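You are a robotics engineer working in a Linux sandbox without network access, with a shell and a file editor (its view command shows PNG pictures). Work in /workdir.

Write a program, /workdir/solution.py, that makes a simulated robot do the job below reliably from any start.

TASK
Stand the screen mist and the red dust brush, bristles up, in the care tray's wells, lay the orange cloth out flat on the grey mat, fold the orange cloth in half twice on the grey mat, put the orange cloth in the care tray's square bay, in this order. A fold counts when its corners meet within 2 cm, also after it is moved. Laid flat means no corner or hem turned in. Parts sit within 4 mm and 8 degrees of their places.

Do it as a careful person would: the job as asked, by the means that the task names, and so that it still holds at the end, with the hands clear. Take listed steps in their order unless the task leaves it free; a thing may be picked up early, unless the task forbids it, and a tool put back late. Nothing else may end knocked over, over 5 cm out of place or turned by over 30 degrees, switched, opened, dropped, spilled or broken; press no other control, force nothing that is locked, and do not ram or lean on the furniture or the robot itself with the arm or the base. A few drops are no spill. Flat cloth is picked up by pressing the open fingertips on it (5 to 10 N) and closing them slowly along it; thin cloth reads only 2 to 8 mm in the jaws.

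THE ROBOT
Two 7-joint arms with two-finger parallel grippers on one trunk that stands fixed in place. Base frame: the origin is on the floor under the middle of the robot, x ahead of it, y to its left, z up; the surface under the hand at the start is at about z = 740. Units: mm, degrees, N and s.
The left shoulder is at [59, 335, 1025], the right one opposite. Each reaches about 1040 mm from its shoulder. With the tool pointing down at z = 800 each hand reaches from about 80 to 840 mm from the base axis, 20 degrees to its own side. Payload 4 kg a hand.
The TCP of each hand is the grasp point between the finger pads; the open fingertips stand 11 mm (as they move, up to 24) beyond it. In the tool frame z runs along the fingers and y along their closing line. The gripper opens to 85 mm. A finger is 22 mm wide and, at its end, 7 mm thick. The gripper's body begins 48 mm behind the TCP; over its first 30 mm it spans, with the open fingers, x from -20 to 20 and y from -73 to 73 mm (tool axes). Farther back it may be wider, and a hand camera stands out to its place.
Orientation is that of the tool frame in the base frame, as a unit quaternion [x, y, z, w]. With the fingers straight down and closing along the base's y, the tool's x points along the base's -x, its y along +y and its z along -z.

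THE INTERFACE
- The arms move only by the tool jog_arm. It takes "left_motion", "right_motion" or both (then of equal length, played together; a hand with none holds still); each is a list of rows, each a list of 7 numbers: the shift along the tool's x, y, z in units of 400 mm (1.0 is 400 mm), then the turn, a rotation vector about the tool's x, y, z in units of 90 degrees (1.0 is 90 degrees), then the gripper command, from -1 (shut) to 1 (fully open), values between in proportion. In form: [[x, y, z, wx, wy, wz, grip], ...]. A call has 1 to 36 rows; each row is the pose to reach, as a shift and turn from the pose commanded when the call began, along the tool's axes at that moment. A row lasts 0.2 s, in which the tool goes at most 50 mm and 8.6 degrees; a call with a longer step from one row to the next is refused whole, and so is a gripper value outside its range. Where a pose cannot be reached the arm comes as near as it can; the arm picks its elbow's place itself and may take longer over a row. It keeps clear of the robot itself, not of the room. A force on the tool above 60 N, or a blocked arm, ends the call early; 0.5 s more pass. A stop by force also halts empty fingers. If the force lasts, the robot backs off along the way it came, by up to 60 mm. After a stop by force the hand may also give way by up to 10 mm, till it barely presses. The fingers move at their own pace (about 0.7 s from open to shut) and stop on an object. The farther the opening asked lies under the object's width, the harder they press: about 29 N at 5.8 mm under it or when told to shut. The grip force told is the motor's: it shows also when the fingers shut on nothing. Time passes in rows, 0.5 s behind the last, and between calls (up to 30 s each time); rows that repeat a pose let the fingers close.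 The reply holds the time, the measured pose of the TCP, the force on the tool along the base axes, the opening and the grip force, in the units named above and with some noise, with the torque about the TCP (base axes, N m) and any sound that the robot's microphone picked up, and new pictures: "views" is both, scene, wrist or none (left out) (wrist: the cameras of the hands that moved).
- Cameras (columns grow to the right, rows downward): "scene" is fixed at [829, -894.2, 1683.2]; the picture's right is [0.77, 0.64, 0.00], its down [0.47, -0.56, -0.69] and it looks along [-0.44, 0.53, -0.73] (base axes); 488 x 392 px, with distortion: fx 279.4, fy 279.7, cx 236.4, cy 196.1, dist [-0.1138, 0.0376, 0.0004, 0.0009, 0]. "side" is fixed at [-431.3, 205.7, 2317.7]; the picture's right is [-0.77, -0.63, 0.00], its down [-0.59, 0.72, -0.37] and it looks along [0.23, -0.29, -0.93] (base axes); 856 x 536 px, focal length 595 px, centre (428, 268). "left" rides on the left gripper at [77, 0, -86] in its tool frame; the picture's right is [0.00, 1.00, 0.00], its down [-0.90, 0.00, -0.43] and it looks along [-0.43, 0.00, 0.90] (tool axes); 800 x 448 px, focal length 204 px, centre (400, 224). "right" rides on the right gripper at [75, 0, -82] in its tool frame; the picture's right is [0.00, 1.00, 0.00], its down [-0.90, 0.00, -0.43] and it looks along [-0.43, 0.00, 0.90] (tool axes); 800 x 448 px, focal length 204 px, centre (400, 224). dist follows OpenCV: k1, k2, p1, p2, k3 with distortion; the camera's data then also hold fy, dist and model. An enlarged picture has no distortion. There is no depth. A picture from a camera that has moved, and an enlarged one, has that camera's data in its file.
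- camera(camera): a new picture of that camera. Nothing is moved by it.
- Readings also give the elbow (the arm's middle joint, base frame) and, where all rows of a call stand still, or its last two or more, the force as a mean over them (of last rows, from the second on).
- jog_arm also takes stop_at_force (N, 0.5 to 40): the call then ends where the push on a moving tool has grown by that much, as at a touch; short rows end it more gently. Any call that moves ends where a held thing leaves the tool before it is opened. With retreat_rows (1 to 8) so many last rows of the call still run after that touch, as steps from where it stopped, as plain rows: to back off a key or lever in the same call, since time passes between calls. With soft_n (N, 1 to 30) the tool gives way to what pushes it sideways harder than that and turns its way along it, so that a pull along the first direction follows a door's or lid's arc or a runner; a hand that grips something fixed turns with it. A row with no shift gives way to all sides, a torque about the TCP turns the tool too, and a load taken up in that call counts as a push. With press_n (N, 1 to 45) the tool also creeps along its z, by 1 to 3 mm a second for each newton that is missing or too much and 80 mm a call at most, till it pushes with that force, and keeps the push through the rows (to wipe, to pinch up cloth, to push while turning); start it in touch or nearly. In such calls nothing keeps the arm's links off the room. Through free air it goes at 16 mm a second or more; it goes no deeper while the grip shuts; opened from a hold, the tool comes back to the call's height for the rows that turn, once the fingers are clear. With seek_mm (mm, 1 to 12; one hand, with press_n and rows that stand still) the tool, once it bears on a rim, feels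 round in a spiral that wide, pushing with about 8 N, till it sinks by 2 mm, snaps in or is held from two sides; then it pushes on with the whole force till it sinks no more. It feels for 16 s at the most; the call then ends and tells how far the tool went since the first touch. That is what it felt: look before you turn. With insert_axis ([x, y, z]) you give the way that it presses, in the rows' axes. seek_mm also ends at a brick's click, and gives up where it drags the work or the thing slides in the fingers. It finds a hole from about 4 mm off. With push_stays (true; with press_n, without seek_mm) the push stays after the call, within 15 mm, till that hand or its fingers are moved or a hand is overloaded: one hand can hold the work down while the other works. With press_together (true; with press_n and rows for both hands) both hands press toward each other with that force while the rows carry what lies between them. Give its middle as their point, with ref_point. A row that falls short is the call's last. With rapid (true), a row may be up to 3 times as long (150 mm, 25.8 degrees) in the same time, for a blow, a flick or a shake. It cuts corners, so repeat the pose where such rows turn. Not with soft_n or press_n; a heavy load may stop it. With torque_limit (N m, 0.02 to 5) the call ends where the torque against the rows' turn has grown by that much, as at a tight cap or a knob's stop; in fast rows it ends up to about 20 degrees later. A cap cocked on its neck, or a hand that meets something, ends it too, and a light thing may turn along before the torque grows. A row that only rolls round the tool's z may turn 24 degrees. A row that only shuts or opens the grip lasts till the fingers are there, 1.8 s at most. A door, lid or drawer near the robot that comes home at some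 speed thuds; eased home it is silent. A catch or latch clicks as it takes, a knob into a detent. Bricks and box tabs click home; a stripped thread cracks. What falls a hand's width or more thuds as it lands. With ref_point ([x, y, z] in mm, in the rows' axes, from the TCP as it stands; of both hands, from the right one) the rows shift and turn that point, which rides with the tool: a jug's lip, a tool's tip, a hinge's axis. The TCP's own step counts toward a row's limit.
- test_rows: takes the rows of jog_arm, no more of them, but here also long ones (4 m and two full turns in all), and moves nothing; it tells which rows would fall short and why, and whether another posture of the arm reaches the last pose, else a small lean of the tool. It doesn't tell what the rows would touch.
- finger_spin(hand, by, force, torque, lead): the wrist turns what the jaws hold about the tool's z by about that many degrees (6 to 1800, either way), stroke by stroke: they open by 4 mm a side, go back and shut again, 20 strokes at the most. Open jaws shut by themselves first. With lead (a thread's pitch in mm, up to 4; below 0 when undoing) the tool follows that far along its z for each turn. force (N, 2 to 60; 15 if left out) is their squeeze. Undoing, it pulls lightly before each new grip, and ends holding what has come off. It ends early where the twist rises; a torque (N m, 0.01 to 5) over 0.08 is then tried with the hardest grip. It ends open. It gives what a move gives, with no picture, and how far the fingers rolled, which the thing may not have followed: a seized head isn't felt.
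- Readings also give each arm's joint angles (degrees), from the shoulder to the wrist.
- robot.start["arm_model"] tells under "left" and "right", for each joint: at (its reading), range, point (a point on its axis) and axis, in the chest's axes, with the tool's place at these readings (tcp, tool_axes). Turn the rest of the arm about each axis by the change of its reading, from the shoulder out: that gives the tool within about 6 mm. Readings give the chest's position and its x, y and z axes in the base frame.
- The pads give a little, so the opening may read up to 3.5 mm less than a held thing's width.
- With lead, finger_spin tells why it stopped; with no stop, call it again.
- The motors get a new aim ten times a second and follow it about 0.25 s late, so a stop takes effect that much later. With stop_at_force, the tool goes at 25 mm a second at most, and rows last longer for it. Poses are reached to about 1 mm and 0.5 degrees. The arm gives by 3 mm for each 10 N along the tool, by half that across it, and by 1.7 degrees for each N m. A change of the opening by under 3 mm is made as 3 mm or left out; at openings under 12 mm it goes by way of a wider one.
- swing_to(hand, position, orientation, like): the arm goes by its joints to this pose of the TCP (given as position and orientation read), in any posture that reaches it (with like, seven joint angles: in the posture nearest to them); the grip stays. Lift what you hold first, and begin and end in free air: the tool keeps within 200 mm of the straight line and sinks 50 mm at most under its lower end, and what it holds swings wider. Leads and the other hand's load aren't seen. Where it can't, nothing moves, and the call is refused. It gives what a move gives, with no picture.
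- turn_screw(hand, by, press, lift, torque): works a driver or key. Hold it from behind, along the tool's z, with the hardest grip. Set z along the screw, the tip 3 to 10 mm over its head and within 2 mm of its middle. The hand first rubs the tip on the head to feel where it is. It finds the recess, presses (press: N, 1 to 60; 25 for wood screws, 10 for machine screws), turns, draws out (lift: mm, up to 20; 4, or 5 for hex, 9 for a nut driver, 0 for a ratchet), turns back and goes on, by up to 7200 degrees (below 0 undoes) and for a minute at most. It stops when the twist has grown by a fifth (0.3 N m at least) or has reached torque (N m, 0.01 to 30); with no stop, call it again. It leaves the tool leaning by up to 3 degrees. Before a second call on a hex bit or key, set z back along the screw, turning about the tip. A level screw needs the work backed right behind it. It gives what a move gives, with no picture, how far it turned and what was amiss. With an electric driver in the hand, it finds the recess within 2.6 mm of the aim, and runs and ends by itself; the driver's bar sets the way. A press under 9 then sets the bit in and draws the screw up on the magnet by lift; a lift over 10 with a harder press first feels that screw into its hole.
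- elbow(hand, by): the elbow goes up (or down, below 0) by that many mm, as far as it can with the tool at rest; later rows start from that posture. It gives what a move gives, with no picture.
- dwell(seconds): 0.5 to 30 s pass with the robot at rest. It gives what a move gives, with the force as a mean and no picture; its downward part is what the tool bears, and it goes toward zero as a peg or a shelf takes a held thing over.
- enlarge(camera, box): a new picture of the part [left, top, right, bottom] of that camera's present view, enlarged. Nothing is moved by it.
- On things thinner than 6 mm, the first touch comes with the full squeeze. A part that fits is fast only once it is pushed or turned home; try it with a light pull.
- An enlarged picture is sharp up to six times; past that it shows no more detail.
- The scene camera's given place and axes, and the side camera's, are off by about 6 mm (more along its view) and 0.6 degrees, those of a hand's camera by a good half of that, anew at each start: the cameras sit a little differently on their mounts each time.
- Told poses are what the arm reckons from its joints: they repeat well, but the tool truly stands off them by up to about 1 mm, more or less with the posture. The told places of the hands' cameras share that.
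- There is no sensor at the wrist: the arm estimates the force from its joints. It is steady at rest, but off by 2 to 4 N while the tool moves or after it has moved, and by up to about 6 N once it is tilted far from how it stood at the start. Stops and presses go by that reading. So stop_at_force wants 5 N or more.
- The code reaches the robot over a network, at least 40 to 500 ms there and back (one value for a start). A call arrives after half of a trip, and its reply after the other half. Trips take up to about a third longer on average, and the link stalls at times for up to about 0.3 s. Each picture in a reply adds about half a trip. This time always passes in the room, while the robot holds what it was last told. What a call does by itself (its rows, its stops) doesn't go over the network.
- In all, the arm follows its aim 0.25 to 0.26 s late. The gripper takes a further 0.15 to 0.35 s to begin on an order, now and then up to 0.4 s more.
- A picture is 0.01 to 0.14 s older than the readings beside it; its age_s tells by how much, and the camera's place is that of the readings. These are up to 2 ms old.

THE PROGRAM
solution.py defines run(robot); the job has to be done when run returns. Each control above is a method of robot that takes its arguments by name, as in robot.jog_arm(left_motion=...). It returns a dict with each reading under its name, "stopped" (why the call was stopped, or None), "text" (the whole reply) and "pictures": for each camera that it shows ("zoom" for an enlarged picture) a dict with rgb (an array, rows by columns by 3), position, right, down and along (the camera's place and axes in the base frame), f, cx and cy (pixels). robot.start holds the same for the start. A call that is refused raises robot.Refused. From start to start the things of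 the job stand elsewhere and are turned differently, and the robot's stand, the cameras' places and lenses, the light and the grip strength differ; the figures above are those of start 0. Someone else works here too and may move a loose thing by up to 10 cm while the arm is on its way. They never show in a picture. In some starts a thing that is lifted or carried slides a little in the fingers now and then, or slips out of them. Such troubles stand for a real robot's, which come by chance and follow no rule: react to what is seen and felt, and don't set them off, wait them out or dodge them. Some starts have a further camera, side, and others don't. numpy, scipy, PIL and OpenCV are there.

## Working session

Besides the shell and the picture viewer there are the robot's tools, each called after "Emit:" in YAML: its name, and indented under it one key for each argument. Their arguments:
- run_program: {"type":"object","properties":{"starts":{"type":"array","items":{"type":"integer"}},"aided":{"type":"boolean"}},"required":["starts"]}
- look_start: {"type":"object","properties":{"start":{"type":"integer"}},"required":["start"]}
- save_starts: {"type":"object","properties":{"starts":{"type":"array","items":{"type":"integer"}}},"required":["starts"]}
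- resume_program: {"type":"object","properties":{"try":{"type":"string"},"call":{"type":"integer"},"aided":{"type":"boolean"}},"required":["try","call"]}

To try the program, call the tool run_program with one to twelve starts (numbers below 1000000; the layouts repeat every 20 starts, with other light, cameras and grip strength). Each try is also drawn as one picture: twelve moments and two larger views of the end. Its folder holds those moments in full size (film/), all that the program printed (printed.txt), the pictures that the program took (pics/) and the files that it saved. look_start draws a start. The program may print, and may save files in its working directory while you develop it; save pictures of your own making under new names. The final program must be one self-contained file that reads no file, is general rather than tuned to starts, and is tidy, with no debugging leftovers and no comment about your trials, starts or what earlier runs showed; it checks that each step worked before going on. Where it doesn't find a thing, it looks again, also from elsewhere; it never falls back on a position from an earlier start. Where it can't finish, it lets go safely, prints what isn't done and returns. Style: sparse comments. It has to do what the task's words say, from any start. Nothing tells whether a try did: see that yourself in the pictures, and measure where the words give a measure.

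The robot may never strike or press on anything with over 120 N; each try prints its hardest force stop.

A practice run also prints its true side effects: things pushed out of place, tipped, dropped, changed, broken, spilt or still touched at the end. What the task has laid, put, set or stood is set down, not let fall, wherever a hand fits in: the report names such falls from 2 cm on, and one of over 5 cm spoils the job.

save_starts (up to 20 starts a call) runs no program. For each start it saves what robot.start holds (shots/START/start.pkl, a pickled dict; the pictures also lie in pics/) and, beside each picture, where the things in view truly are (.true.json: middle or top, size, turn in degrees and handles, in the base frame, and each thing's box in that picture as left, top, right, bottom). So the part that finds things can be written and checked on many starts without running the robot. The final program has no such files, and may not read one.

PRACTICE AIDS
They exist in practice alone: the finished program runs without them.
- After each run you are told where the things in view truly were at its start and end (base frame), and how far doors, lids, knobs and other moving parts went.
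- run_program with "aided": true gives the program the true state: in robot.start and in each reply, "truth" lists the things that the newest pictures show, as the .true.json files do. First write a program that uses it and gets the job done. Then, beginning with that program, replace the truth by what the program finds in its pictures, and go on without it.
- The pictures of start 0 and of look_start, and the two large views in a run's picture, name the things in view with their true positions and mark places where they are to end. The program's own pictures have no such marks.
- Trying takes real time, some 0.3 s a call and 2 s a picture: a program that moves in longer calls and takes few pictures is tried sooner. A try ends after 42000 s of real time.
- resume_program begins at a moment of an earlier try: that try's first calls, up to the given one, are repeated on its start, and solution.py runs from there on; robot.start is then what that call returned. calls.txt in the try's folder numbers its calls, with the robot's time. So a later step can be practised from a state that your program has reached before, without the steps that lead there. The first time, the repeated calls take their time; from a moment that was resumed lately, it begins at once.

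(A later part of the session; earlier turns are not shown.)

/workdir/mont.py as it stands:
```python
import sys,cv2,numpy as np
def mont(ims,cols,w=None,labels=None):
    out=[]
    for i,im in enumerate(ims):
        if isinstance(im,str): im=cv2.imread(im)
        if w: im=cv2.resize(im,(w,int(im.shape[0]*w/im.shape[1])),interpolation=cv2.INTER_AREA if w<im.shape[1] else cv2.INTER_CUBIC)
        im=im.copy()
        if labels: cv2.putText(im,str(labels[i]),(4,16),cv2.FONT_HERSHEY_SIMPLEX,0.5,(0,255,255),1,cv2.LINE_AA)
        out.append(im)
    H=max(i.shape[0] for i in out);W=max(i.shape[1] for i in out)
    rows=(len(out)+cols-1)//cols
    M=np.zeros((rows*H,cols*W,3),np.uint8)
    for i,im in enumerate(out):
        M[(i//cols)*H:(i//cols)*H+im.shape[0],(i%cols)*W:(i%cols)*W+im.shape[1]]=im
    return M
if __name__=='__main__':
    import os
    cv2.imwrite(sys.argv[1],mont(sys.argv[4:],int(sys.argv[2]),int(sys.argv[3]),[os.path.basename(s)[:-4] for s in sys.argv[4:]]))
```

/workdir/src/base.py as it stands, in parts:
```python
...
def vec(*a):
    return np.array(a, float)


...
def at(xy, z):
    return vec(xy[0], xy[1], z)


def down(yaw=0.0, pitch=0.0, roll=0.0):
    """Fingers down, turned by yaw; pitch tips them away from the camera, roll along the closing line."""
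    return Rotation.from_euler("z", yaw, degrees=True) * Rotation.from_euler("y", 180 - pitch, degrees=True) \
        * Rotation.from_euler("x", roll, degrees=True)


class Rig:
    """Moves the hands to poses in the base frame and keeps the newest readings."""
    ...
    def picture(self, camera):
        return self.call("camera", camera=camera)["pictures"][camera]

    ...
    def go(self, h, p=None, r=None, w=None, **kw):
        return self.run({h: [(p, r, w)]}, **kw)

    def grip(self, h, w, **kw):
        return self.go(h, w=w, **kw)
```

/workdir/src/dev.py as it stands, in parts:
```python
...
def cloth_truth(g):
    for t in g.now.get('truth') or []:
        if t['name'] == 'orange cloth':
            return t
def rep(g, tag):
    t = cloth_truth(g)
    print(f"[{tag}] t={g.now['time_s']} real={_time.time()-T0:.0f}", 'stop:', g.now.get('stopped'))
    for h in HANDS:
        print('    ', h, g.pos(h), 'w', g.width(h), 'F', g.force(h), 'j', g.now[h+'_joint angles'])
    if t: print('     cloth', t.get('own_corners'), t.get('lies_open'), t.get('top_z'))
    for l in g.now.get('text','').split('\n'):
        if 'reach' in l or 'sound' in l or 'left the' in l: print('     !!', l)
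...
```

View /workdir/tmp/a.png

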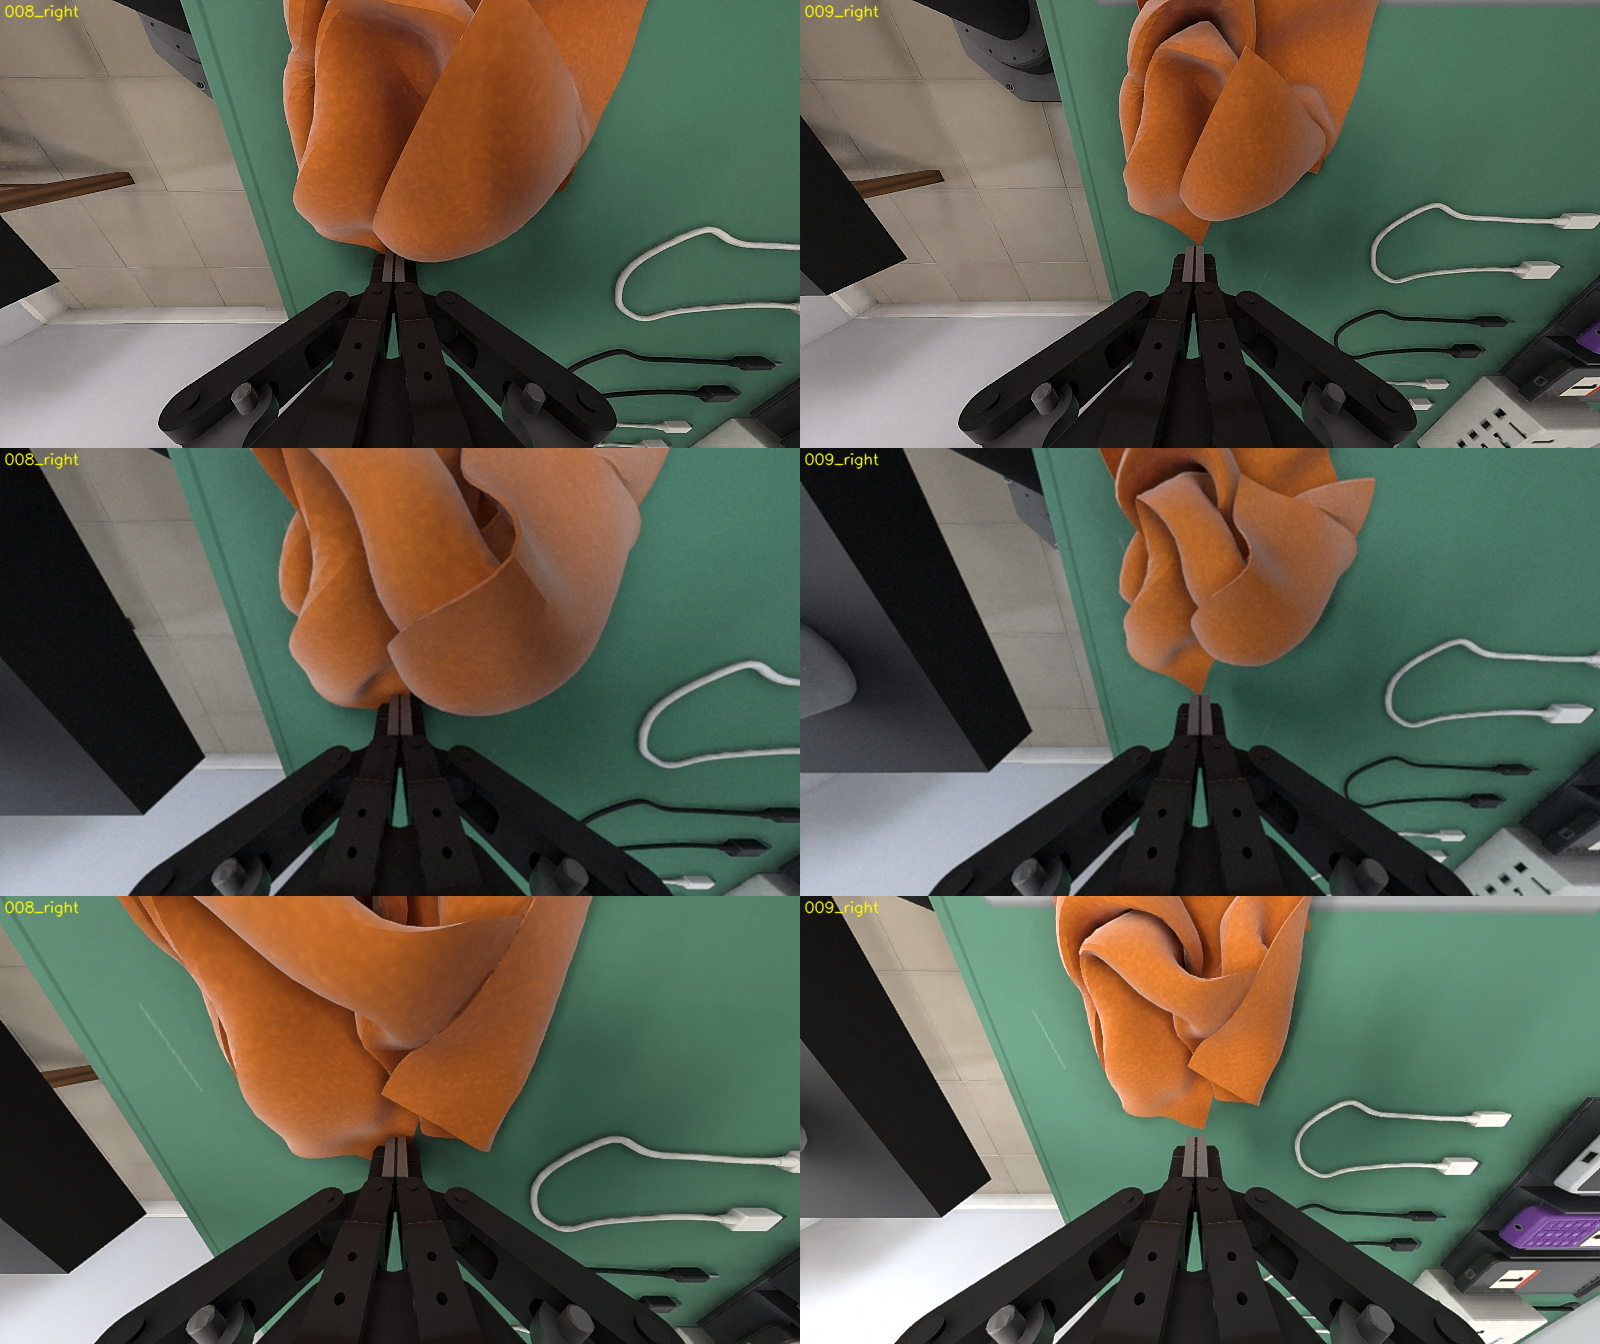

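View /workdir/runs/003_start0/film.png

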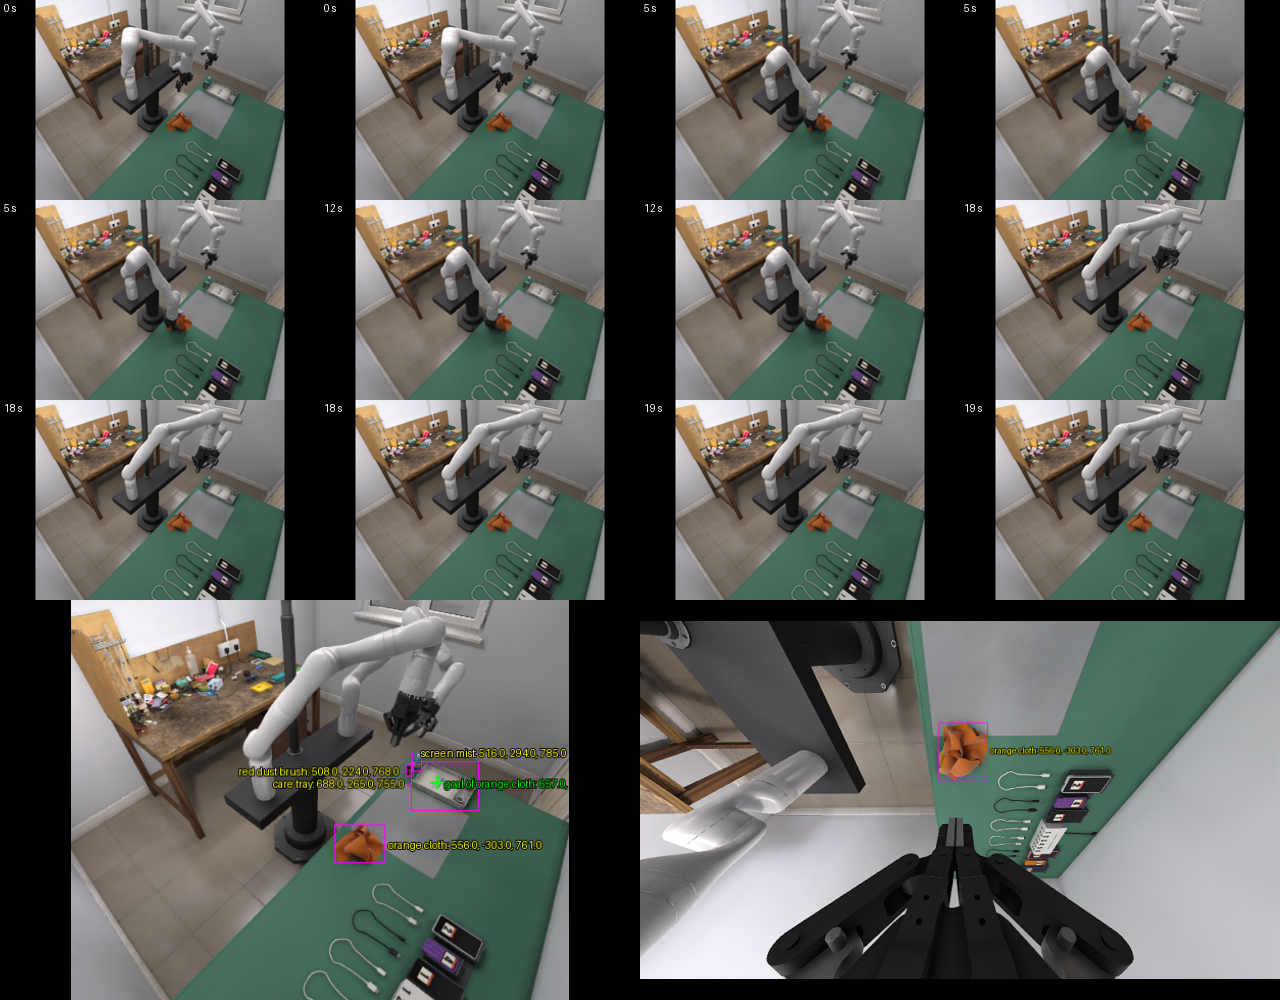

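```bash
cd /workdir; python3 - <<'E'
import pickle
L=[]
for s in range(20):
    d=pickle.load(open(f'shots/{s}/start.pkl','rb')); L.append(d['left_position'])
open('src/dev.py','a').write(f'''
_LP={L}
def start_index(robot):
    return int(np.argmin(np.linalg.norm(np.array(_LP)-np.array(robot.start['left_position']),axis=1)))
''')
E
cat > src/exp3.py <<'E'

def run(robot):
    g = Rig(robot)
    T = {t['name']: t for t in robot.start['truth']}
    mat=np.array(T['grey mat']['top'])
    c = np.array(cloth_truth(g)['own_corners'])
    cen = np.array(cloth_truth(g)['centre'])
    k=start_index(robot)
    p = c[2] if k%2==0 else cen
    g.run({'right':[(at(p,880), down(-90), 60)], 'left':[(vec(470,300,1000),down(90))]})
    g.go('right', at(p,790 if k%2==0 else 780), step=25)
    g.grip('right',0,hold=2); rep(g,'grip')
    x=min(mat[0]-70,560)
    g.run({'right':[(at(p,950),),(vec(x,mat[1]-60,1150),down(-110,-35)),(vec(x,mat[1]-20,1230),down(-130,-60))], 
           'left':[(vec(470,330,1000),down(110,-20)),(vec(x-60,mat[1]+330,960),down(110,-45)),(vec(x-100,mat[1]+270,960),down(110,-85))]}, step=35, hold=5, views='both'); rep(g,'hang')
    g.picture('side')
    g.run({'right':[(vec(x,mat[1]+60,1130),down(-110,-40)),(vec(x,mat[1]-60,950),down(-90,-20)),(vec(x,mat[1]-220,810),down(-90,-20)),(vec(x,mat[1]-330,775),down(-90,-20))],
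           'left':[(vec(x-100,mat[1]+350,1000),down(110,-50)),(vec(x-50,mat[1]+300,1000),down(90,-10)),(vec(x-50,mat[1]+200,1000),down(90,0)),(vec(x,mat[1]+30,1000),down(90,-10))]},step=30,views='both'); rep(g,'laid')
    g.picture('side')
E
cat src/base.py src/dev.py src/exp3.py > solution.py
```

```text
(no output)
```

Emit:
run_program:
  starts: [0,1,2,3,4,5]
  aided: true

```text
start 0: the program ran to its end; ended at 23 s after 7 calls; force stops 0; side effects: microfibre is still touched; picture: runs/004_start0/film.png
truly, at the start (base frame, mm): screen mist middle [516.0, 294.0, 785.0], turned -87.0 degrees; red dust brush middle [508.0, 224.0, 768.0], turned 44.0 degrees; orange cloth middle [555.0, -303.0, 762.0], its own corners [[553.0, -313.0, 741.0], [534.0, -404.0, 741.0], [555.0, -283.0, 808.0], [616.0, -231.0, 741.0]], 27% lying open; grey mat top [668.0, -45.0, 740.0], turned -90.0 degrees; care tray's square bay top [657.0, 265.0, 744.0], turned -90.0 degrees; care tray middle [688.0, 265.0, 755.0], turned -90.0 degrees; white charging lead middle [767.0, -410.0, 742.0]
truly, at the end (base frame, mm): screen mist middle [516.0, 294.0, 785.0], turned -87.0 degrees; red dust brush middle [508.0, 224.0, 768.0], turned 44.0 degrees; orange cloth middle [560.0, -318.0, 753.0], its own corners [[541.0, -205.0, 749.0], [524.0, -231.0, 741.0], [575.0, -407.0, 741.0], [624.0, -256.0, 741.0]], 22% lying open; grey mat top [668.0, -45.0, 740.0], turned -90.0 degrees; care tray's square bay top [657.0, 265.0, 744.0], turned -90.0 degrees; white charging lead middle [767.0, -410.0, 742.0]; black charging lead middle [768.0, -534.0, 742.0]; small flat plug middle [866.0, -384.0, 744.0], turned -90.0 degrees; wide plug middle [867.0, -436.0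, 744.0], turned -90.0 degrees; round pin plug middle [870.0, -508.0, 744.0], turned -90.0 degrees; white charging lead middle [768.0, -658.0, 742.0]; wide plug middle [867.0, -560.0, 744.0], turned -90.0 degrees; care tray middle [688.0, 265.0, 755.0], turned -90.0 degrees; small flat plug middle [866.0, -632.0, 744.0], turned -90.0 degrees; purple phone middle [983.0, -490.0, 772.0], turned -90.0 degrees; wide plug middle [867.0, -684.0, 744.0], turned -90.0 degrees
[grip] t=10.4 real=83 stop: None
     left [ 470.4  300.4 1000.1] w 85.1 F [-1.7 -0.9 -0.4] j [-12.4, 18.1, -21.8, 95.1, 7.0, 68.1, 79.3]
     right [ 555.2 -283.2  790.2] w 3.0 F [0.1 0.1 0.8] j [-12.4, 47.2, -29.3, 94.1, 29.8, 46.8, 60.2]
     cloth [[558.0, -312.0, 741.0], [518.0, -395.0, 741.0], [555.0, -284.0, 798.0], [616.0, -231.0, 741.0]] 0.25 806.0
[hang] t=15.7 real=165 stop: None
     left [460.3 224.3 959.6] w 85.1 F [-0.4  0.4  0. ] j [-61.4, 60.0, -41.9, 124.5, -65.5, 52.9, 163.4]
     right [ 560.5  -66.5 1230.8] w 3.0 F [-0.8 -4.3 -3.2] j [-45.1, 9.7, -63.6, 96.0, -41.6, 34.6, 61.2]
     cloth [[592.0, 6.0, 1115.0], [536.0, -30.0, 1081.0], [556.0, -71.0, 1233.0], [620.0, -91.0, 1118.0]] 0.14 1257.0
[laid] t=22.7 real=269 stop: None
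     left [ 560.7  -13.9 1000.4] w 85.1 F [-0.8 -0.3  1.7] j [18.9, 41.9, -25.1, 57.8, 8.7, 77.1, 51.1]
     right [ 559.8 -372.3  773.7] w 3.0 F [-0.5 -1.   2.2] j [-38.5, 56.0, -38.1, 89.6, 14.8, 47.2, 92.7]
     cloth [[541.0, -205.0, 749.0], [524.0, -231.0, 741.0], [575.0, -407.0, 741.0], [624.0, -256.0, 741.0]] 0.22 791.0

start 1: the program ran to its end; ended at 20 s after 7 calls; force stops 0; side effects: microfibre is still touched; picture: runs/004_start1/film.png
truly, at the start (base frame, mm): screen mist middle [346.0, 287.0, 785.0], turned -65.0 degrees; red dust brush middle [365.0, 223.0, 768.0], turned 102.0 degrees; orange cloth middle [401.0, -263.0, 764.0], its own corners [[405.0, -269.0, 740.0], [388.0, -363.0, 741.0], [408.0, -234.0, 778.0], [436.0, -170.0, 741.0]], 23% lying open; grey mat top [518.0, 5.0, 740.0], turned -90.0 degrees; care tray's square bay top [507.0, 315.0, 744.0], turned -90.0 degrees; white charging lead middle [617.0, -360.0, 742.0]; care tray middle [538.0, 315.0, 755.0], turned -90.0 degrees; small flat plug middle [716.0, -334.0, 744.0], turned -90.0 degrees; wide plug middle [717.0, -386.0, 744.0], turned -90.0 degrees; black charging lead middle [618.0, -484.0, 742.0]
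truly, at the end (base frame, mm): screen mist middle [346.0, 287.0, 785.0], turned -65.0 degrees; red dust brush middle [365.0, 223.0, 768.0], turned 102.0 degrees; orange cloth middle [438.0, -285.0, 756.0], its own corners [[398.0, -178.0, 762.0], [400.0, -281.0, 752.0], [464.0, -291.0, 772.0], [440.0, -178.0, 751.0]], 22% lying open; grey mat top [518.0, 5.0, 740.0], turned -90.0 degrees; care tray's square bay top [507.0, 315.0, 744.0], turned -90.0 degrees; white charging lead middle [617.0, -360.0, 742.0]; black charging lead middle [618.0, -484.0, 742.0]; small flat plug middle [716.0, -334.0, 744.0], turned -90.0 degrees; wide plug middle [717.0, -386.0, 744.0], turned -90.0 degrees; round pin plug middle [720.0, -458.0, 744.0], turned -90.0 degrees; white charging lead middle [618.0, -608.0, 742.0]; wide plug middle [717.0, -510.0, 744.0], turned -90.0 degrees; care tray middle [538.0, 315.0, 755.0], turned -90.0 degrees; purple phone middle [833.0, -440.0, 772.0], turned -90.0 degrees; silver phone middle [851.0, -355.0, 772.0], turned -90.0 degrees; wide plug middle [717.0, -634.0, 744.0], turned -90.0 degrees
[grip] t=7.7 real=64 stop: None
     left [ 469.7  300.  1000.6] w 85.2 F [-1.3  0.2 -0.4] j [-7.1, 17.5, -14.7, 95.0, 4.6, 68.3, 81.2]
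     right [ 400.6 -263.9  781.1] w 3.6 F [ 2.6 -0.1  2.3] j [-0.7, 33.6, -15.6, 124.7, 21.8, 23.9, 57.3]
     cloth [[399.0, -271.0, 740.0], [370.0, -355.0, 745.0], [404.0, -228.0, 761.0], [436.0, -170.0, 741.0]] 0.2 803.0
[hang] t=13.2 real=166 stop: None
     left [348.6 275.6 958.7] w 85.2 F [ 0.8 -0.8  3.3] j [-67.2, 51.8, -20.1, 133.9, -54.6, 69.7, 174.4]
     right [ 451.5  -14.3 1228.8] w 3.2 F [-0.4 -1.5  1.1] j [-12.9, -9.4, -31.6, 107.9, -56.5, 36.9, 62.8]
     cloth [[461.0, 89.0, 1134.0], [411.0, 31.0, 1133.0], [478.0, 11.0, 1249.0], [531.0, 28.0, 1135.0]] 0.14 1264.0
[laid] t=19.7 real=284 stop: None
     left [ 447.2   34.1 1000.1] w 85.2 F [0.  1.6 0.4] j [7.8, 27.2, -36.9, 86.6, 9.2, 64.8, 45.8]
     right [ 448.5 -325.1  775.2] w 3.2 F [0.6 3.9 3.5] j [-38.3, 45.4, -34.4, 114.4, 8.0, 30.2, 94.5]
     cloth [[398.0, -178.0, 762.0], [400.0, -281.0, 752.0], [464.0, -291.0, 772.0], [440.0, -178.0, 751.0]] 0.22 796.0

start 2: the program ran to its end; ended at 25 s after 7 calls; force stops 0; side effects: microfibre is still touched; picture: runs/004_start2/film.png
truly, at the start (base frame, mm): screen mist middle [349.0, 353.0, 785.0], turned 64.0 degrees; red dust brush middle [340.0, 220.0, 768.0], turned -126.0 degrees; orange cloth middle [447.0, -240.0, 758.0], its own corners [[448.0, -248.0, 741.0], [458.0, -343.0, 741.0], [440.0, -263.0, 787.0], [493.0, -160.0, 741.0]], 26% lying open; grey mat top [518.0, 5.0, 740.0], turned -90.0 degrees; care tray's square bay top [507.0, 315.0, 744.0], turned -90.0 degrees; care tray middle [538.0, 315.0, 755.0], turned -90.0 degrees; white charging lead middle [617.0, -360.0, 742.0]; small flat plug middle [716.0, -334.0, 744.0], turned -90.0 degrees; wide plug middle [717.0, -386.0, 744.0], turned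 -90.0 degrees; black charging lead middle [618.0, -484.0, 742.0]
truly, at the end (base frame, mm): screen mist middle [349.0, 353.0, 785.0], turned 64.0 degrees; red dust brush middle [340.0, 220.0, 768.0], turned -126.0 degrees; orange cloth middle [435.0, -259.0, 757.0], its own corners [[420.0, -180.0, 751.0], [432.0, -290.0, 741.0], [448.0, -321.0, 766.0], [408.0, -125.0, 745.0]], 23% lying open; grey mat top [518.0, 5.0, 740.0], turned -90.0 degrees; care tray's square bay top [507.0, 315.0, 744.0], turned -90.0 degrees; white charging lead middle [617.0, -360.0, 742.0]; black charging lead middle [618.0, -484.0, 742.0]; small flat plug middle [716.0, -334.0, 744.0], turned -90.0 degrees; wide plug middle [717.0, -386.0, 744.0], turned -90.0 degrees; round pin plug middle [720.0, -458.0, 744.0], turned -90.0 degrees; white charging lead middle [618.0, -608.0, 742.0]; wide plug middle [717.0, -510.0, 744.0], turned -90.0 degrees; small flat plug middle [716.0, -582.0, 744.0], turned -90.0 degrees; care tray middle [538.0, 315.0, 755.0], turned -90.0 degrees; purple phone middle [833.0, -440.0, 772.0], turned -90.0 degrees; silver phone middle [851.0, -355.0, 772.0], turned -90.0 degrees
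[grip] t=11.2 real=83 stop: None
     left [ 470.1  299.5 1000.1] w 85.2 F [ 0.9 -2.2  1.1] j [0.9, 16.9, -4.0, 95.2, 1.0, 68.2, 85.1]
     right [ 439.8 -263.1  790.9] w 2.8 F [-0.2  0.9  3.4] j [-3.7, 35.6, -18.9, 116.6, 21.3, 31.3, 59.7]
     cloth [[449.0, -248.0, 740.0], [454.0, -343.0, 743.0], [440.0, -263.0, 784.0], [493.0, -160.0, 741.0]] 0.24 797.0
[hang] t=16.9 real=167 stop: None
     left [348.3 275.1 959.2] w 85.2 F [ 1.5  0.6 -1.5] j [-66.9, 51.7, -19.3, 134.4, -55.1, 70.1, 175.2]
     right [ 446.3  -15.8 1229.9] w 2.8 F [-1.   0.2  1. ] j [-14.8, -10.8, -32.6, 108.9, -58.5, 37.3, 64.7]
     cloth [[469.0, 59.0, 1103.0], [456.0, -2.0, 1124.0], [451.0, -11.0, 1227.0], [464.0, 76.0, 1088.0]] 0.14 1257.0
[laid] t=24.1 real=276 stop: None
     left [447.3  34.4 999.3] w 85.2 F [1.2 0.2 0.2] j [8.3, 27.1, -36.5, 86.6, 9.3, 64.8, 45.9]
     right [ 447.7 -324.7  775.7] w 2.8 F [-1.3  2.9  5.3] j [-39.5, 45.9, -36.1, 114.8, 10.2, 29.9, 92.4]
     cloth [[420.0, -180.0, 751.0], [432.0, -290.0, 741.0], [448.0, -321.0, 766.0], [408.0, -125.0, 745.0]] 0.23 802.0

start 3: the program ran to its end; ended at 20 s after 7 calls; force stops 0; side effects: microfibre is still touched; picture: runs/004_start3/film.png
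truly, at the start (base frame, mm): screen mist middle [472.0, 238.0, 785.0], turned -90.0 degrees; red dust brush middle [448.0, 188.0, 768.0], turned 5.0 degrees; orange cloth middle [508.0, -368.0, 767.0], its own corners [[520.0, -378.0, 741.0], [492.0, -467.0, 741.0], [503.0, -344.0, 788.0], [572.0, -273.0, 741.0]], 22% lying open; grey mat top [618.0, -95.0, 740.0], turned -90.0 degrees; care tray's square bay top [607.0, 215.0, 744.0], turned -90.0 degrees; care tray middle [638.0, 215.0, 755.0], turned -90.0 degrees; white charging lead middle [717.0, -460.0, 742.0]
truly, at the end (base frame, mm): screen mist middle [472.0, 238.0, 785.0], turned -90.0 degrees; red dust brush middle [448.0, 188.0, 768.0], turned 5.0 degrees; orange cloth middle [545.0, -378.0, 760.0], its own corners [[541.0, -336.0, 741.0], [510.0, -344.0, 741.0], [551.0, -400.0, 791.0], [547.0, -268.0, 753.0]], 16% lying open; grey mat top [618.0, -95.0, 740.0], turned -90.0 degrees; care tray's square bay top [607.0, 215.0, 744.0], turned -90.0 degrees; white charging lead middle [717.0, -460.0, 742.0]; black charging lead middle [718.0, -584.0, 742.0]; small flat plug middle [816.0, -434.0, 744.0], turned -90.0 degrees; wide plug middle [817.0, -486.0, 744.0], turned -90.0 degrees; round pin plug middle [820.0, -558.0, 744.0], turned -90.0 degrees; wide plug middle [817.0, -610.0, 744.0], turned -90.0 degrees; white charging lead middle [718.0, -708.0, 742.0]; small flat plug middle [816.0, -682.0, 744.0], turned -90.0 degrees; care tray middle [638.0, 215.0, 755.0], turned -90.0 degrees; purple phone middle [933.0, -540.0, 772.0], turned -90.0 degrees; silver phone middle [951.0, -455.0, 772.0], turned -90.0 degrees
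[grip] t=7.5 real=57 stop: None
     left [ 469.5  299.8 1000.1] w 85.1 F [-0.8 -0.4  1. ] j [-8.4, 17.6, -16.5, 95.0, 5.2, 68.3, 81.0]
     right [ 508.5 -367.8  780.7] w 12.9 F [ 0.2 -0.1  2.6] j [-29.9, 47.4, -39.3, 104.1, 42.1, 44.2, 57.9]
     cloth [[520.0, -380.0, 741.0], [490.0, -464.0, 741.0], [511.0, -338.0, 781.0], [572.0, -273.0, 741.0]] 0.2 795.0
[hang] t=12.8 real=129 stop: None
     left [448.9 174.4 959.6] w 85.1 F [ 0.4  1.4 -3.6] j [-62.6, 68.0, -54.1, 130.7, -73.2, 36.7, 171.7]
     right [ 547.1 -115.6 1229.9] w 11.8 F [0.8 0.7 0.2] j [-69.9, 16.5, -88.8, 98.6, -30.7, 34.4, 57.2]
     cloth [[605.0, -68.0, 1149.0], [521.0, -72.0, 1109.0], [558.0, -108.0, 1258.0], [648.0, -30.0, 1153.0]] 0.14 1264.0
[laid] t=19.8 real=243 stop: None
     left [549.1 -63.7 999.7] w 85.1 F [-0.5  1.6 -0.6] j [24.1, 44.9, -26.5, 52.5, 11.1, 79.2, 46.1]
     right [ 548.6 -423.9  774.4] w 11.8 F [0.9 2.5 3. ] j [-47.1, 59.2, -45.4, 87.9, 23.6, 51.8, 91.2]
     cloth [[541.0, -336.0, 741.0], [510.0, -344.0, 741.0], [552.0, -400.0, 791.0], [547.0, -268.0, 753.0]] 0.16 815.0

start 4: the program crashed; ended at 14 s after 7 calls; force stops 0; side effects: microfibre is still touched; picture: runs/004_start4/film.png
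truly, at the start (base frame, mm): screen mist middle [401.0, 405.0, 785.0], turned -83.0 degrees; red dust brush middle [393.0, 336.0, 768.0], turned 152.0 degrees; orange cloth middle [470.0, -209.0, 763.0], its own corners [[468.0, -224.0, 742.0], [460.0, -310.0, 741.0], [470.0, -178.0, 783.0], [483.0, -108.0, 741.0]], 22% lying open; grey mat top [568.0, 55.0, 740.0], turned -90.0 degrees; care tray's square bay top [557.0, 365.0, 744.0], turned -90.0 degrees; care tray middle [588.0, 365.0, 755.0], turned -90.0 degrees; white charging lead middle [667.0, -310.0, 742.0]
truly, at the end (base frame, mm): screen mist middle [401.0, 405.0, 785.0], turned -83.0 degrees; red dust brush middle [393.0, 336.0, 768.0], turned 152.0 degrees; orange cloth middle [476.0, -164.0, 799.0], its own corners [[462.0, -168.0, 741.0], [434.0, -221.0, 741.0], [475.0, -139.0, 842.0], [481.0, -106.0, 741.0]], 16% lying open; grey mat top [568.0, 55.0, 740.0], turned -90.0 degrees; care tray's square bay top [557.0, 365.0, 744.0], turned -90.0 degrees; white charging lead middle [667.0, -310.0, 742.0]; care tray middle [588.0, 365.0, 755.0], turned -90.0 degrees; small flat plug middle [766.0, -284.0, 744.0], turned -90.0 degrees; black charging lead middle [667.0, -434.0, 742.0]; wide plug middle [767.0, -336.0, 744.0], turned -90.0 degrees; round pin plug middle [770.0, -408.0, 744.0], turned -90.0 degrees
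[grip] t=10.9 real=95 stop: None
     left [ 474.7  331.3 1017.6] w 85.1 F [0.1 0.3 0.3] j [42.9, 66.5, 122.3, 94.1, -60.8, 117.5, -175.3]
     right [ 470.  -177.9  791.1] w 3.9 F [-0.9 -0.7  0.9] j [12.8, 38.4, -10.5, 107.0, 10.8, 35.6, 82.4]
     cloth [[469.0, -228.0, 741.0], [457.0, -309.0, 741.0], [471.0, -179.0, 777.0], [481.0, -106.0, 741.0]] 0.21 803.0
[hang] t=11.9 real=114 stop: None
     left [ 473.5  331.8 1017. ] w 85.1 F [0.3 0.1 0.2] j [42.9, 66.5, 122.4, 94.6, -60.9, 117.4, -175.3]
     right [ 470.1 -179.2  813.9] w 3.9 F [0.9 1.1 0.1] j [12.0, 35.8, -11.5, 106.2, 10.2, 39.0, 83.0]
     cloth [[469.0, -227.0, 741.0], [453.0, -303.0, 741.0], [472.0, -180.0, 800.0], [481.0, -106.0, 741.0]] 0.21 825.0
     !! left hand out of reach, approached as far as the arm can: row 1 (row 1: joint 6, 7 at its end (1 is at the shoulder); short by 2.0 mm and 7.0 degrees)
Traceback (most recent call last):
  File "solution.py", line 157, in run
    g.run({'right':[(vec(x,mat[1]+60,1130),down(-110,-40)),(vec(x,mat[1]-60,950),down(-90,-20)),(vec(x,mat[1]-220,810),down(-90,-20)),(vec(x,mat[1]-330,775),down(-90,-20))],
    ~~~~~^^^^^^^^^^^^^^^^^^^^^^^^^^^^^^^^^^^^^^^^^^^^^^^^^^^^^^^^^^^^^^^^^^^^^^^^^^^^^^^^^^^^^^^^^^^^^^^^^^^^^^^^^^^^^^^^^^^^^^^^^^^^^^^^^^^^^^^^^^^^^^^^^^^^^^^^^^^^^^^^^^^^
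  File "solution.py", line 96, in run
    reply = self.call("jog_arm", **rows, **kw)
  File "solution.py", line 40, in call
    reply = getattr(self.robot, name)(**kw)
Refused: row 1 steps farther than a row can; nothing moved

start 5: the program ran to its end; ended at 20 s after 7 calls; force stops 0; side effects: microfibre is still touched; picture: runs/004_start5/film.png
truly, at the start (base frame, mm): screen mist middle [437.0, 275.0, 785.0], turned -89.0 degrees; red dust brush middle [459.0, 194.0, 768.0], turned -158.0 degrees; orange cloth middle [517.0, -360.0, 763.0], its own corners [[518.0, -371.0, 740.0], [524.0, -463.0, 741.0], [520.0, -332.0, 779.0], [542.0, -256.0, 741.0]], 23% lying open; grey mat top [618.0, -45.0, 740.0], turned -90.0 degrees; care tray's square bay top [607.0, 265.0, 744.0], turned -90.0 degrees; care tray middle [638.0, 265.0, 755.0], turned -90.0 degrees; white charging lead middle [717.0, -410.0, 742.0]; small flat plug middle [816.0, -384.0, 744.0], turned -90.0 degrees
truly, at the end (base frame, mm): screen mist middle [437.0, 275.0, 785.0], turned -89.0 degrees; red dust brush middle [459.0, 194.0, 768.0], turned -158.0 degrees; orange cloth middle [543.0, -349.0, 758.0], its own corners [[518.0, -306.0, 761.0], [491.0, -340.0, 741.0], [563.0, -332.0, 787.0], [524.0, -225.0, 752.0]], 20% lying open; grey mat top [618.0, -45.0, 740.0], turned -90.0 degrees; care tray's square bay top [607.0, 265.0, 744.0], turned -90.0 degrees; white charging lead middle [717.0, -410.0, 742.0]; black charging lead middle [718.0, -534.0, 742.0]; small flat plug middle [816.0, -384.0, 744.0], turned -90.0 degrees; wide plug middle [817.0, -436.0, 744.0], turned -90.0 degrees; round pin plug middle [820.0, -508.0, 744.0], turned -90.0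 degrees; wide plug middle [817.0, -560.0, 744.0], turned -90.0 degrees; white charging lead middle [718.0, -658.0, 742.0]; small flat plug middle [816.0, -632.0, 744.0], turned -90.0 degrees; care tray middle [638.0, 265.0, 755.0], turned -90.0 degrees; purple phone middle [933.0, -490.0, 772.0], turned -90.0 degrees; silver phone middle [951.0, -405.0, 772.0], turned -90.0 degrees
[grip] t=7.8 real=69 stop: None
     left [470.8 300.  999.8] w 85.3 F [1.4 0.3 0.8] j [-16.1, 18.9, -27.1, 94.8, 9.2, 68.4, 76.9]
     right [ 519.2 -359.5  782.5] w 4.4 F [1.4 0.4 3.1] j [-20.8, 43.8, -26.0, 102.7, 28.0, 39.7, 69.4]
     cloth [[518.0, -372.0, 740.0], [502.0, -457.0, 741.0], [533.0, -323.0, 777.0], [540.0, -251.0, 741.0]] 0.2 791.0
[hang] t=13.4 real=191 stop: None
     left [447.5 224.8 960.2] w 85.3 F [ 1.6 -0.2  1.1] j [-66.9, 63.6, -48.7, 126.4, -61.1, 46.2, 160.4]
     right [ 549.5  -64.4 1226.9] w 4.0 F [-3.9  1.5  0.6] j [-40.3, 5.8, -55.5, 98.0, -48.6, 36.9, 65.8]
     cloth [[570.0, 1.0, 1150.0], [518.0, -39.0, 1123.0], [575.0, -50.0, 1257.0], [592.0, 8.0, 1142.0]] 0.13 1257.0
[laid] t=19.7 real=310 stop: None
     left [ 547.8  -15.5 1000.2] w 85.3 F [ 0.5  1.6 -0.2] j [17.1, 41.2, -29.8, 60.6, 11.7, 76.0, 48.3]
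     right [ 549.8 -370.2  780.1] w 4.0 F [-0.6  8.1 11. ] j [-37.8, 53.5, -35.6, 91.9, 10.9, 45.9, 96.0]
     cloth [[518.0, -306.0, 761.0], [491.0, -340.0, 741.0], [563.0, -332.0, 787.0], [524.0, -225.0, 752.0]] 0.2 799.0
```

```bash
cd /workdir/runs; ls 004_start0/pics | grep png | tr '\n' ' '; L=""; for s in 0 1 2; do L="$L $(ls 004_start$s/pics/*_left.png | tail -2) $(ls 004_start$s/pics/*_side.png | tail -2 | head -1)"; done; python3 /workdir/mont.py /workdir/tmp/a.png 3 640 $L
```

```text
000_left.png 000_right.png 000_scene.png 000_side.png 005_left.png 005_right.png 005_scene.png 006_side.png 007_left.png 007_right.png 007_scene.png 008_side.png 
```

View /workdir/tmp/a.png

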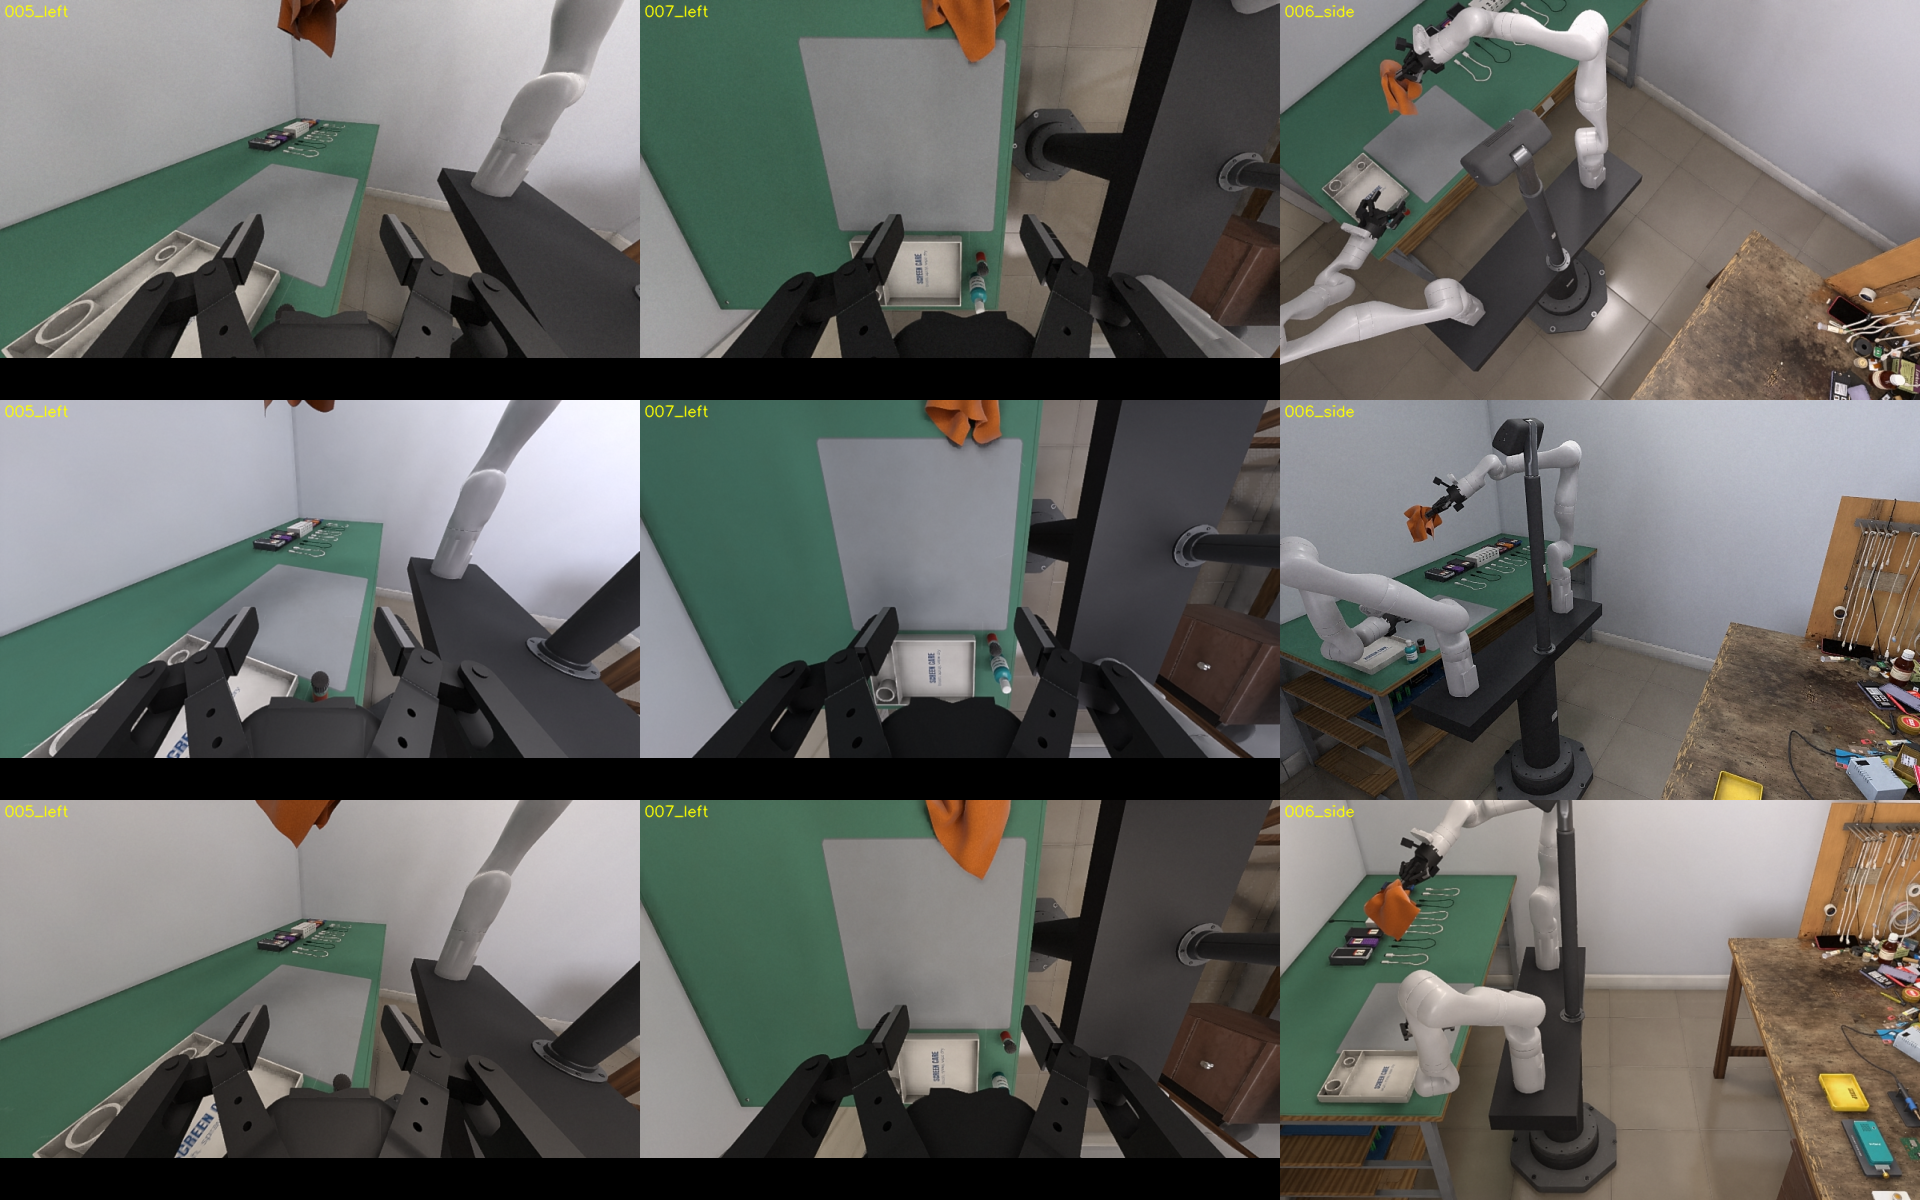

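```bash
cd /workdir; python3 - <<'E'
import pickle,numpy as np
for s in range(20):
    d=pickle.load(open(f'shots/{s}/start.pkl','rb'))
    from scipy.spatial.transform import Rotation as R
    o=[]
    for h in('left','right'):
        p=d['pictures'][h]; r=R.from_quat(d[h+'_orientation']).inv()
        o.append((np.round(d[h+'_joint angles']).astype(int).tolist(), np.round(r.apply(p['position']-d[h+'_position'])).tolist(), np.round(r.apply(p['along']),2).tolist()))
    print(s,*o)
E
```

```text
0 ([-14, 28, -42, 89, 20, 70, 148], [77.0, 1.0, -86.0], [-0.43, -0.0, 0.9]) ([-25, 34, -66, 83, 30, 83, 139], [76.0, -0.0, -82.0], [-0.43, -0.0, 0.9])
1 ([-5, 14, -35, 86, 8, 82, 149], [77.0, 1.0, -86.0], [-0.43, -0.0, 0.9]) ([-10, 30, -48, 75, 22, 84, 144], [78.0, -0.0, -86.0], [-0.43, 0.0, 0.9])
2 ([-2, 20, -22, 81, 7, 80, 160], [77.0, -1.0, -86.0], [-0.43, -0.0, 0.9]) ([-12, 31, -50, 78, 23, 82, 143], [76.0, -0.0, -86.0], [-0.43, 0.0, 0.9])
3 ([-7, 14, -37, 88, 8, 81, 150], [78.0, 0.0, -86.0], [-0.43, -0.0, 0.9]) ([-43, 35, -84, 88, 35, 88, 139], [77.0, -1.0, -86.0], [-0.43, -0.0, 0.9])
4 ([14, 18, 33, 85, -10, 80, -161], [77.0, -1.0, -86.0], [-0.43, -0.0, 0.9]) ([10, 23, -30, 83, 12, 77, 139], [77.0, 1.0, -86.0], [-0.43, -0.0, 0.9])
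5 ([-21, 34, -46, 84, 25, 73, 152], [78.0, -0.0, -86.0], [-0.43, -0.0, 0.9]) ([-23, 34, -61, 89, 30, 75, 139], [76.0, -1.0, -86.0], [-0.43, -0.0, 0.9])
6 ([4, 12, -24, 86, 5, 82, 153], [78.0, -0.0, -86.0], [-0.43, -0.0, 0.9]) ([15, 22, -24, 79, 9, 82, 142], [77.0, -1.0, -86.0], [-0.43, -0.0, 0.9])
7 ([-27, 28, -59, 87, 25, 78, 146], [76.0, 1.0, -86.0], [-0.43, 0.0, 0.9]) ([-11, 32, -48, 81, 24, 78, 142], [77.0, 1.0, -86.0], [-0.43, 0.0, 0.9])
8 ([139, -46, 82, 88, 46, 97, 127], [77.0, 1.0, -86.0], [-0.43, 0.0, 0.9]) ([9, 21, -30, 80, 10, 82, 141], [78.0, -1.0, -86.0], [-0.43, 0.0, 0.9])
9 ([-34, 44, -69, 83, 40, 81, 145], [78.0, -0.0, -86.0], [-0.43, 0.0, 0.9]) ([-5, 31, -40, 80, 20, 76, 144], [76.0, -1.0, -86.0], [-0.43, 0.0, 0.9])
10 ([39, 24, 66, 82, -22, 88, -154], [76.0, 0.0, -86.0], [-0.43, 0.0, 0.9]) ([22, 28, -20, 81, 9, 73, 137], [77.0, 1.0, -86.0], [-0.43, -0.0, 0.9])
11 ([29, 27, 50, 89, -21, 74, -156], [77.0, 1.0, -86.0], [-0.43, 0.0, 0.9]) ([33, 16, -11, 89, 3, 75, 135], [77.0, -0.0, -86.0], [-0.43, 0.0, 0.9])
12 ([43, 28, 67, 91, -26, 78, -153], [76.0, 1.0, -86.0], [-0.43, -0.0, 0.9]) ([-9, 18, -45, 87, 13, 80, 143], [77.0, 1.0, -86.0], [-0.43, -0.0, 0.9])
13 ([-6, 19, -24, 82, 8, 81, 162], [77.0, -1.0, -86.0], [-0.43, -0.0, 0.9]) ([-6, 32, -43, 78, 21, 78, 143], [76.0, 0.0, -86.0], [-0.43, 0.0, 0.9])
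14 ([-9, 18, -22, 93, 7, 70, 165], [76.0, -1.0, -86.0], [-0.43, -0.0, 0.9]) ([-13, 30, -50, 76, 23, 84, 144], [76.0, -0.0, -86.0], [-0.43, -0.0, 0.9])
15 ([-40, 35, -74, 81, 34, 88, 148], [76.0, -1.0, -86.0], [-0.43, -0.0, 0.9]) ([-6, 19, -44, 86, 13, 80, 142], [76.0, 1.0, -86.0], [-0.43, -0.0, 0.9])
16 ([-1, 30, -34, 80, 17, 75, 147], [77.0, -1.0, -86.0], [-0.43, 0.0, 0.9]) ([-22, 37, -54, 84, 30, 75, 145], [76.0, 0.0, -86.0], [-0.43, 0.0, 0.9])
17 ([-17, 23, -41, 86, 15, 77, 154], [76.0, -0.0, -86.0], [-0.43, -0.0, 0.9]) ([-29, 40, -60, 80, 34, 79, 149], [77.0, 1.0, -86.0], [-0.43, -0.0, 0.9])
18 ([-26, 27, -58, 84, 23, 81, 148], [77.0, 1.0, -86.0], [-0.43, 0.0, 0.9]) ([20, 23, -18, 76, 7, 82, 142], [80.0, -0.0, -85.0], [-0.43, 0.0, 0.9])
19 ([8, 32, 53, 74, -25, 85, -138], [75.0, -0.0, -86.0], [-0.43, 0.0, 0.9]) ([43, 19, -3, 82, 1, 79, 134], [77.0, 1.0, -86.0], [-0.43, 0.0, 0.9])
```

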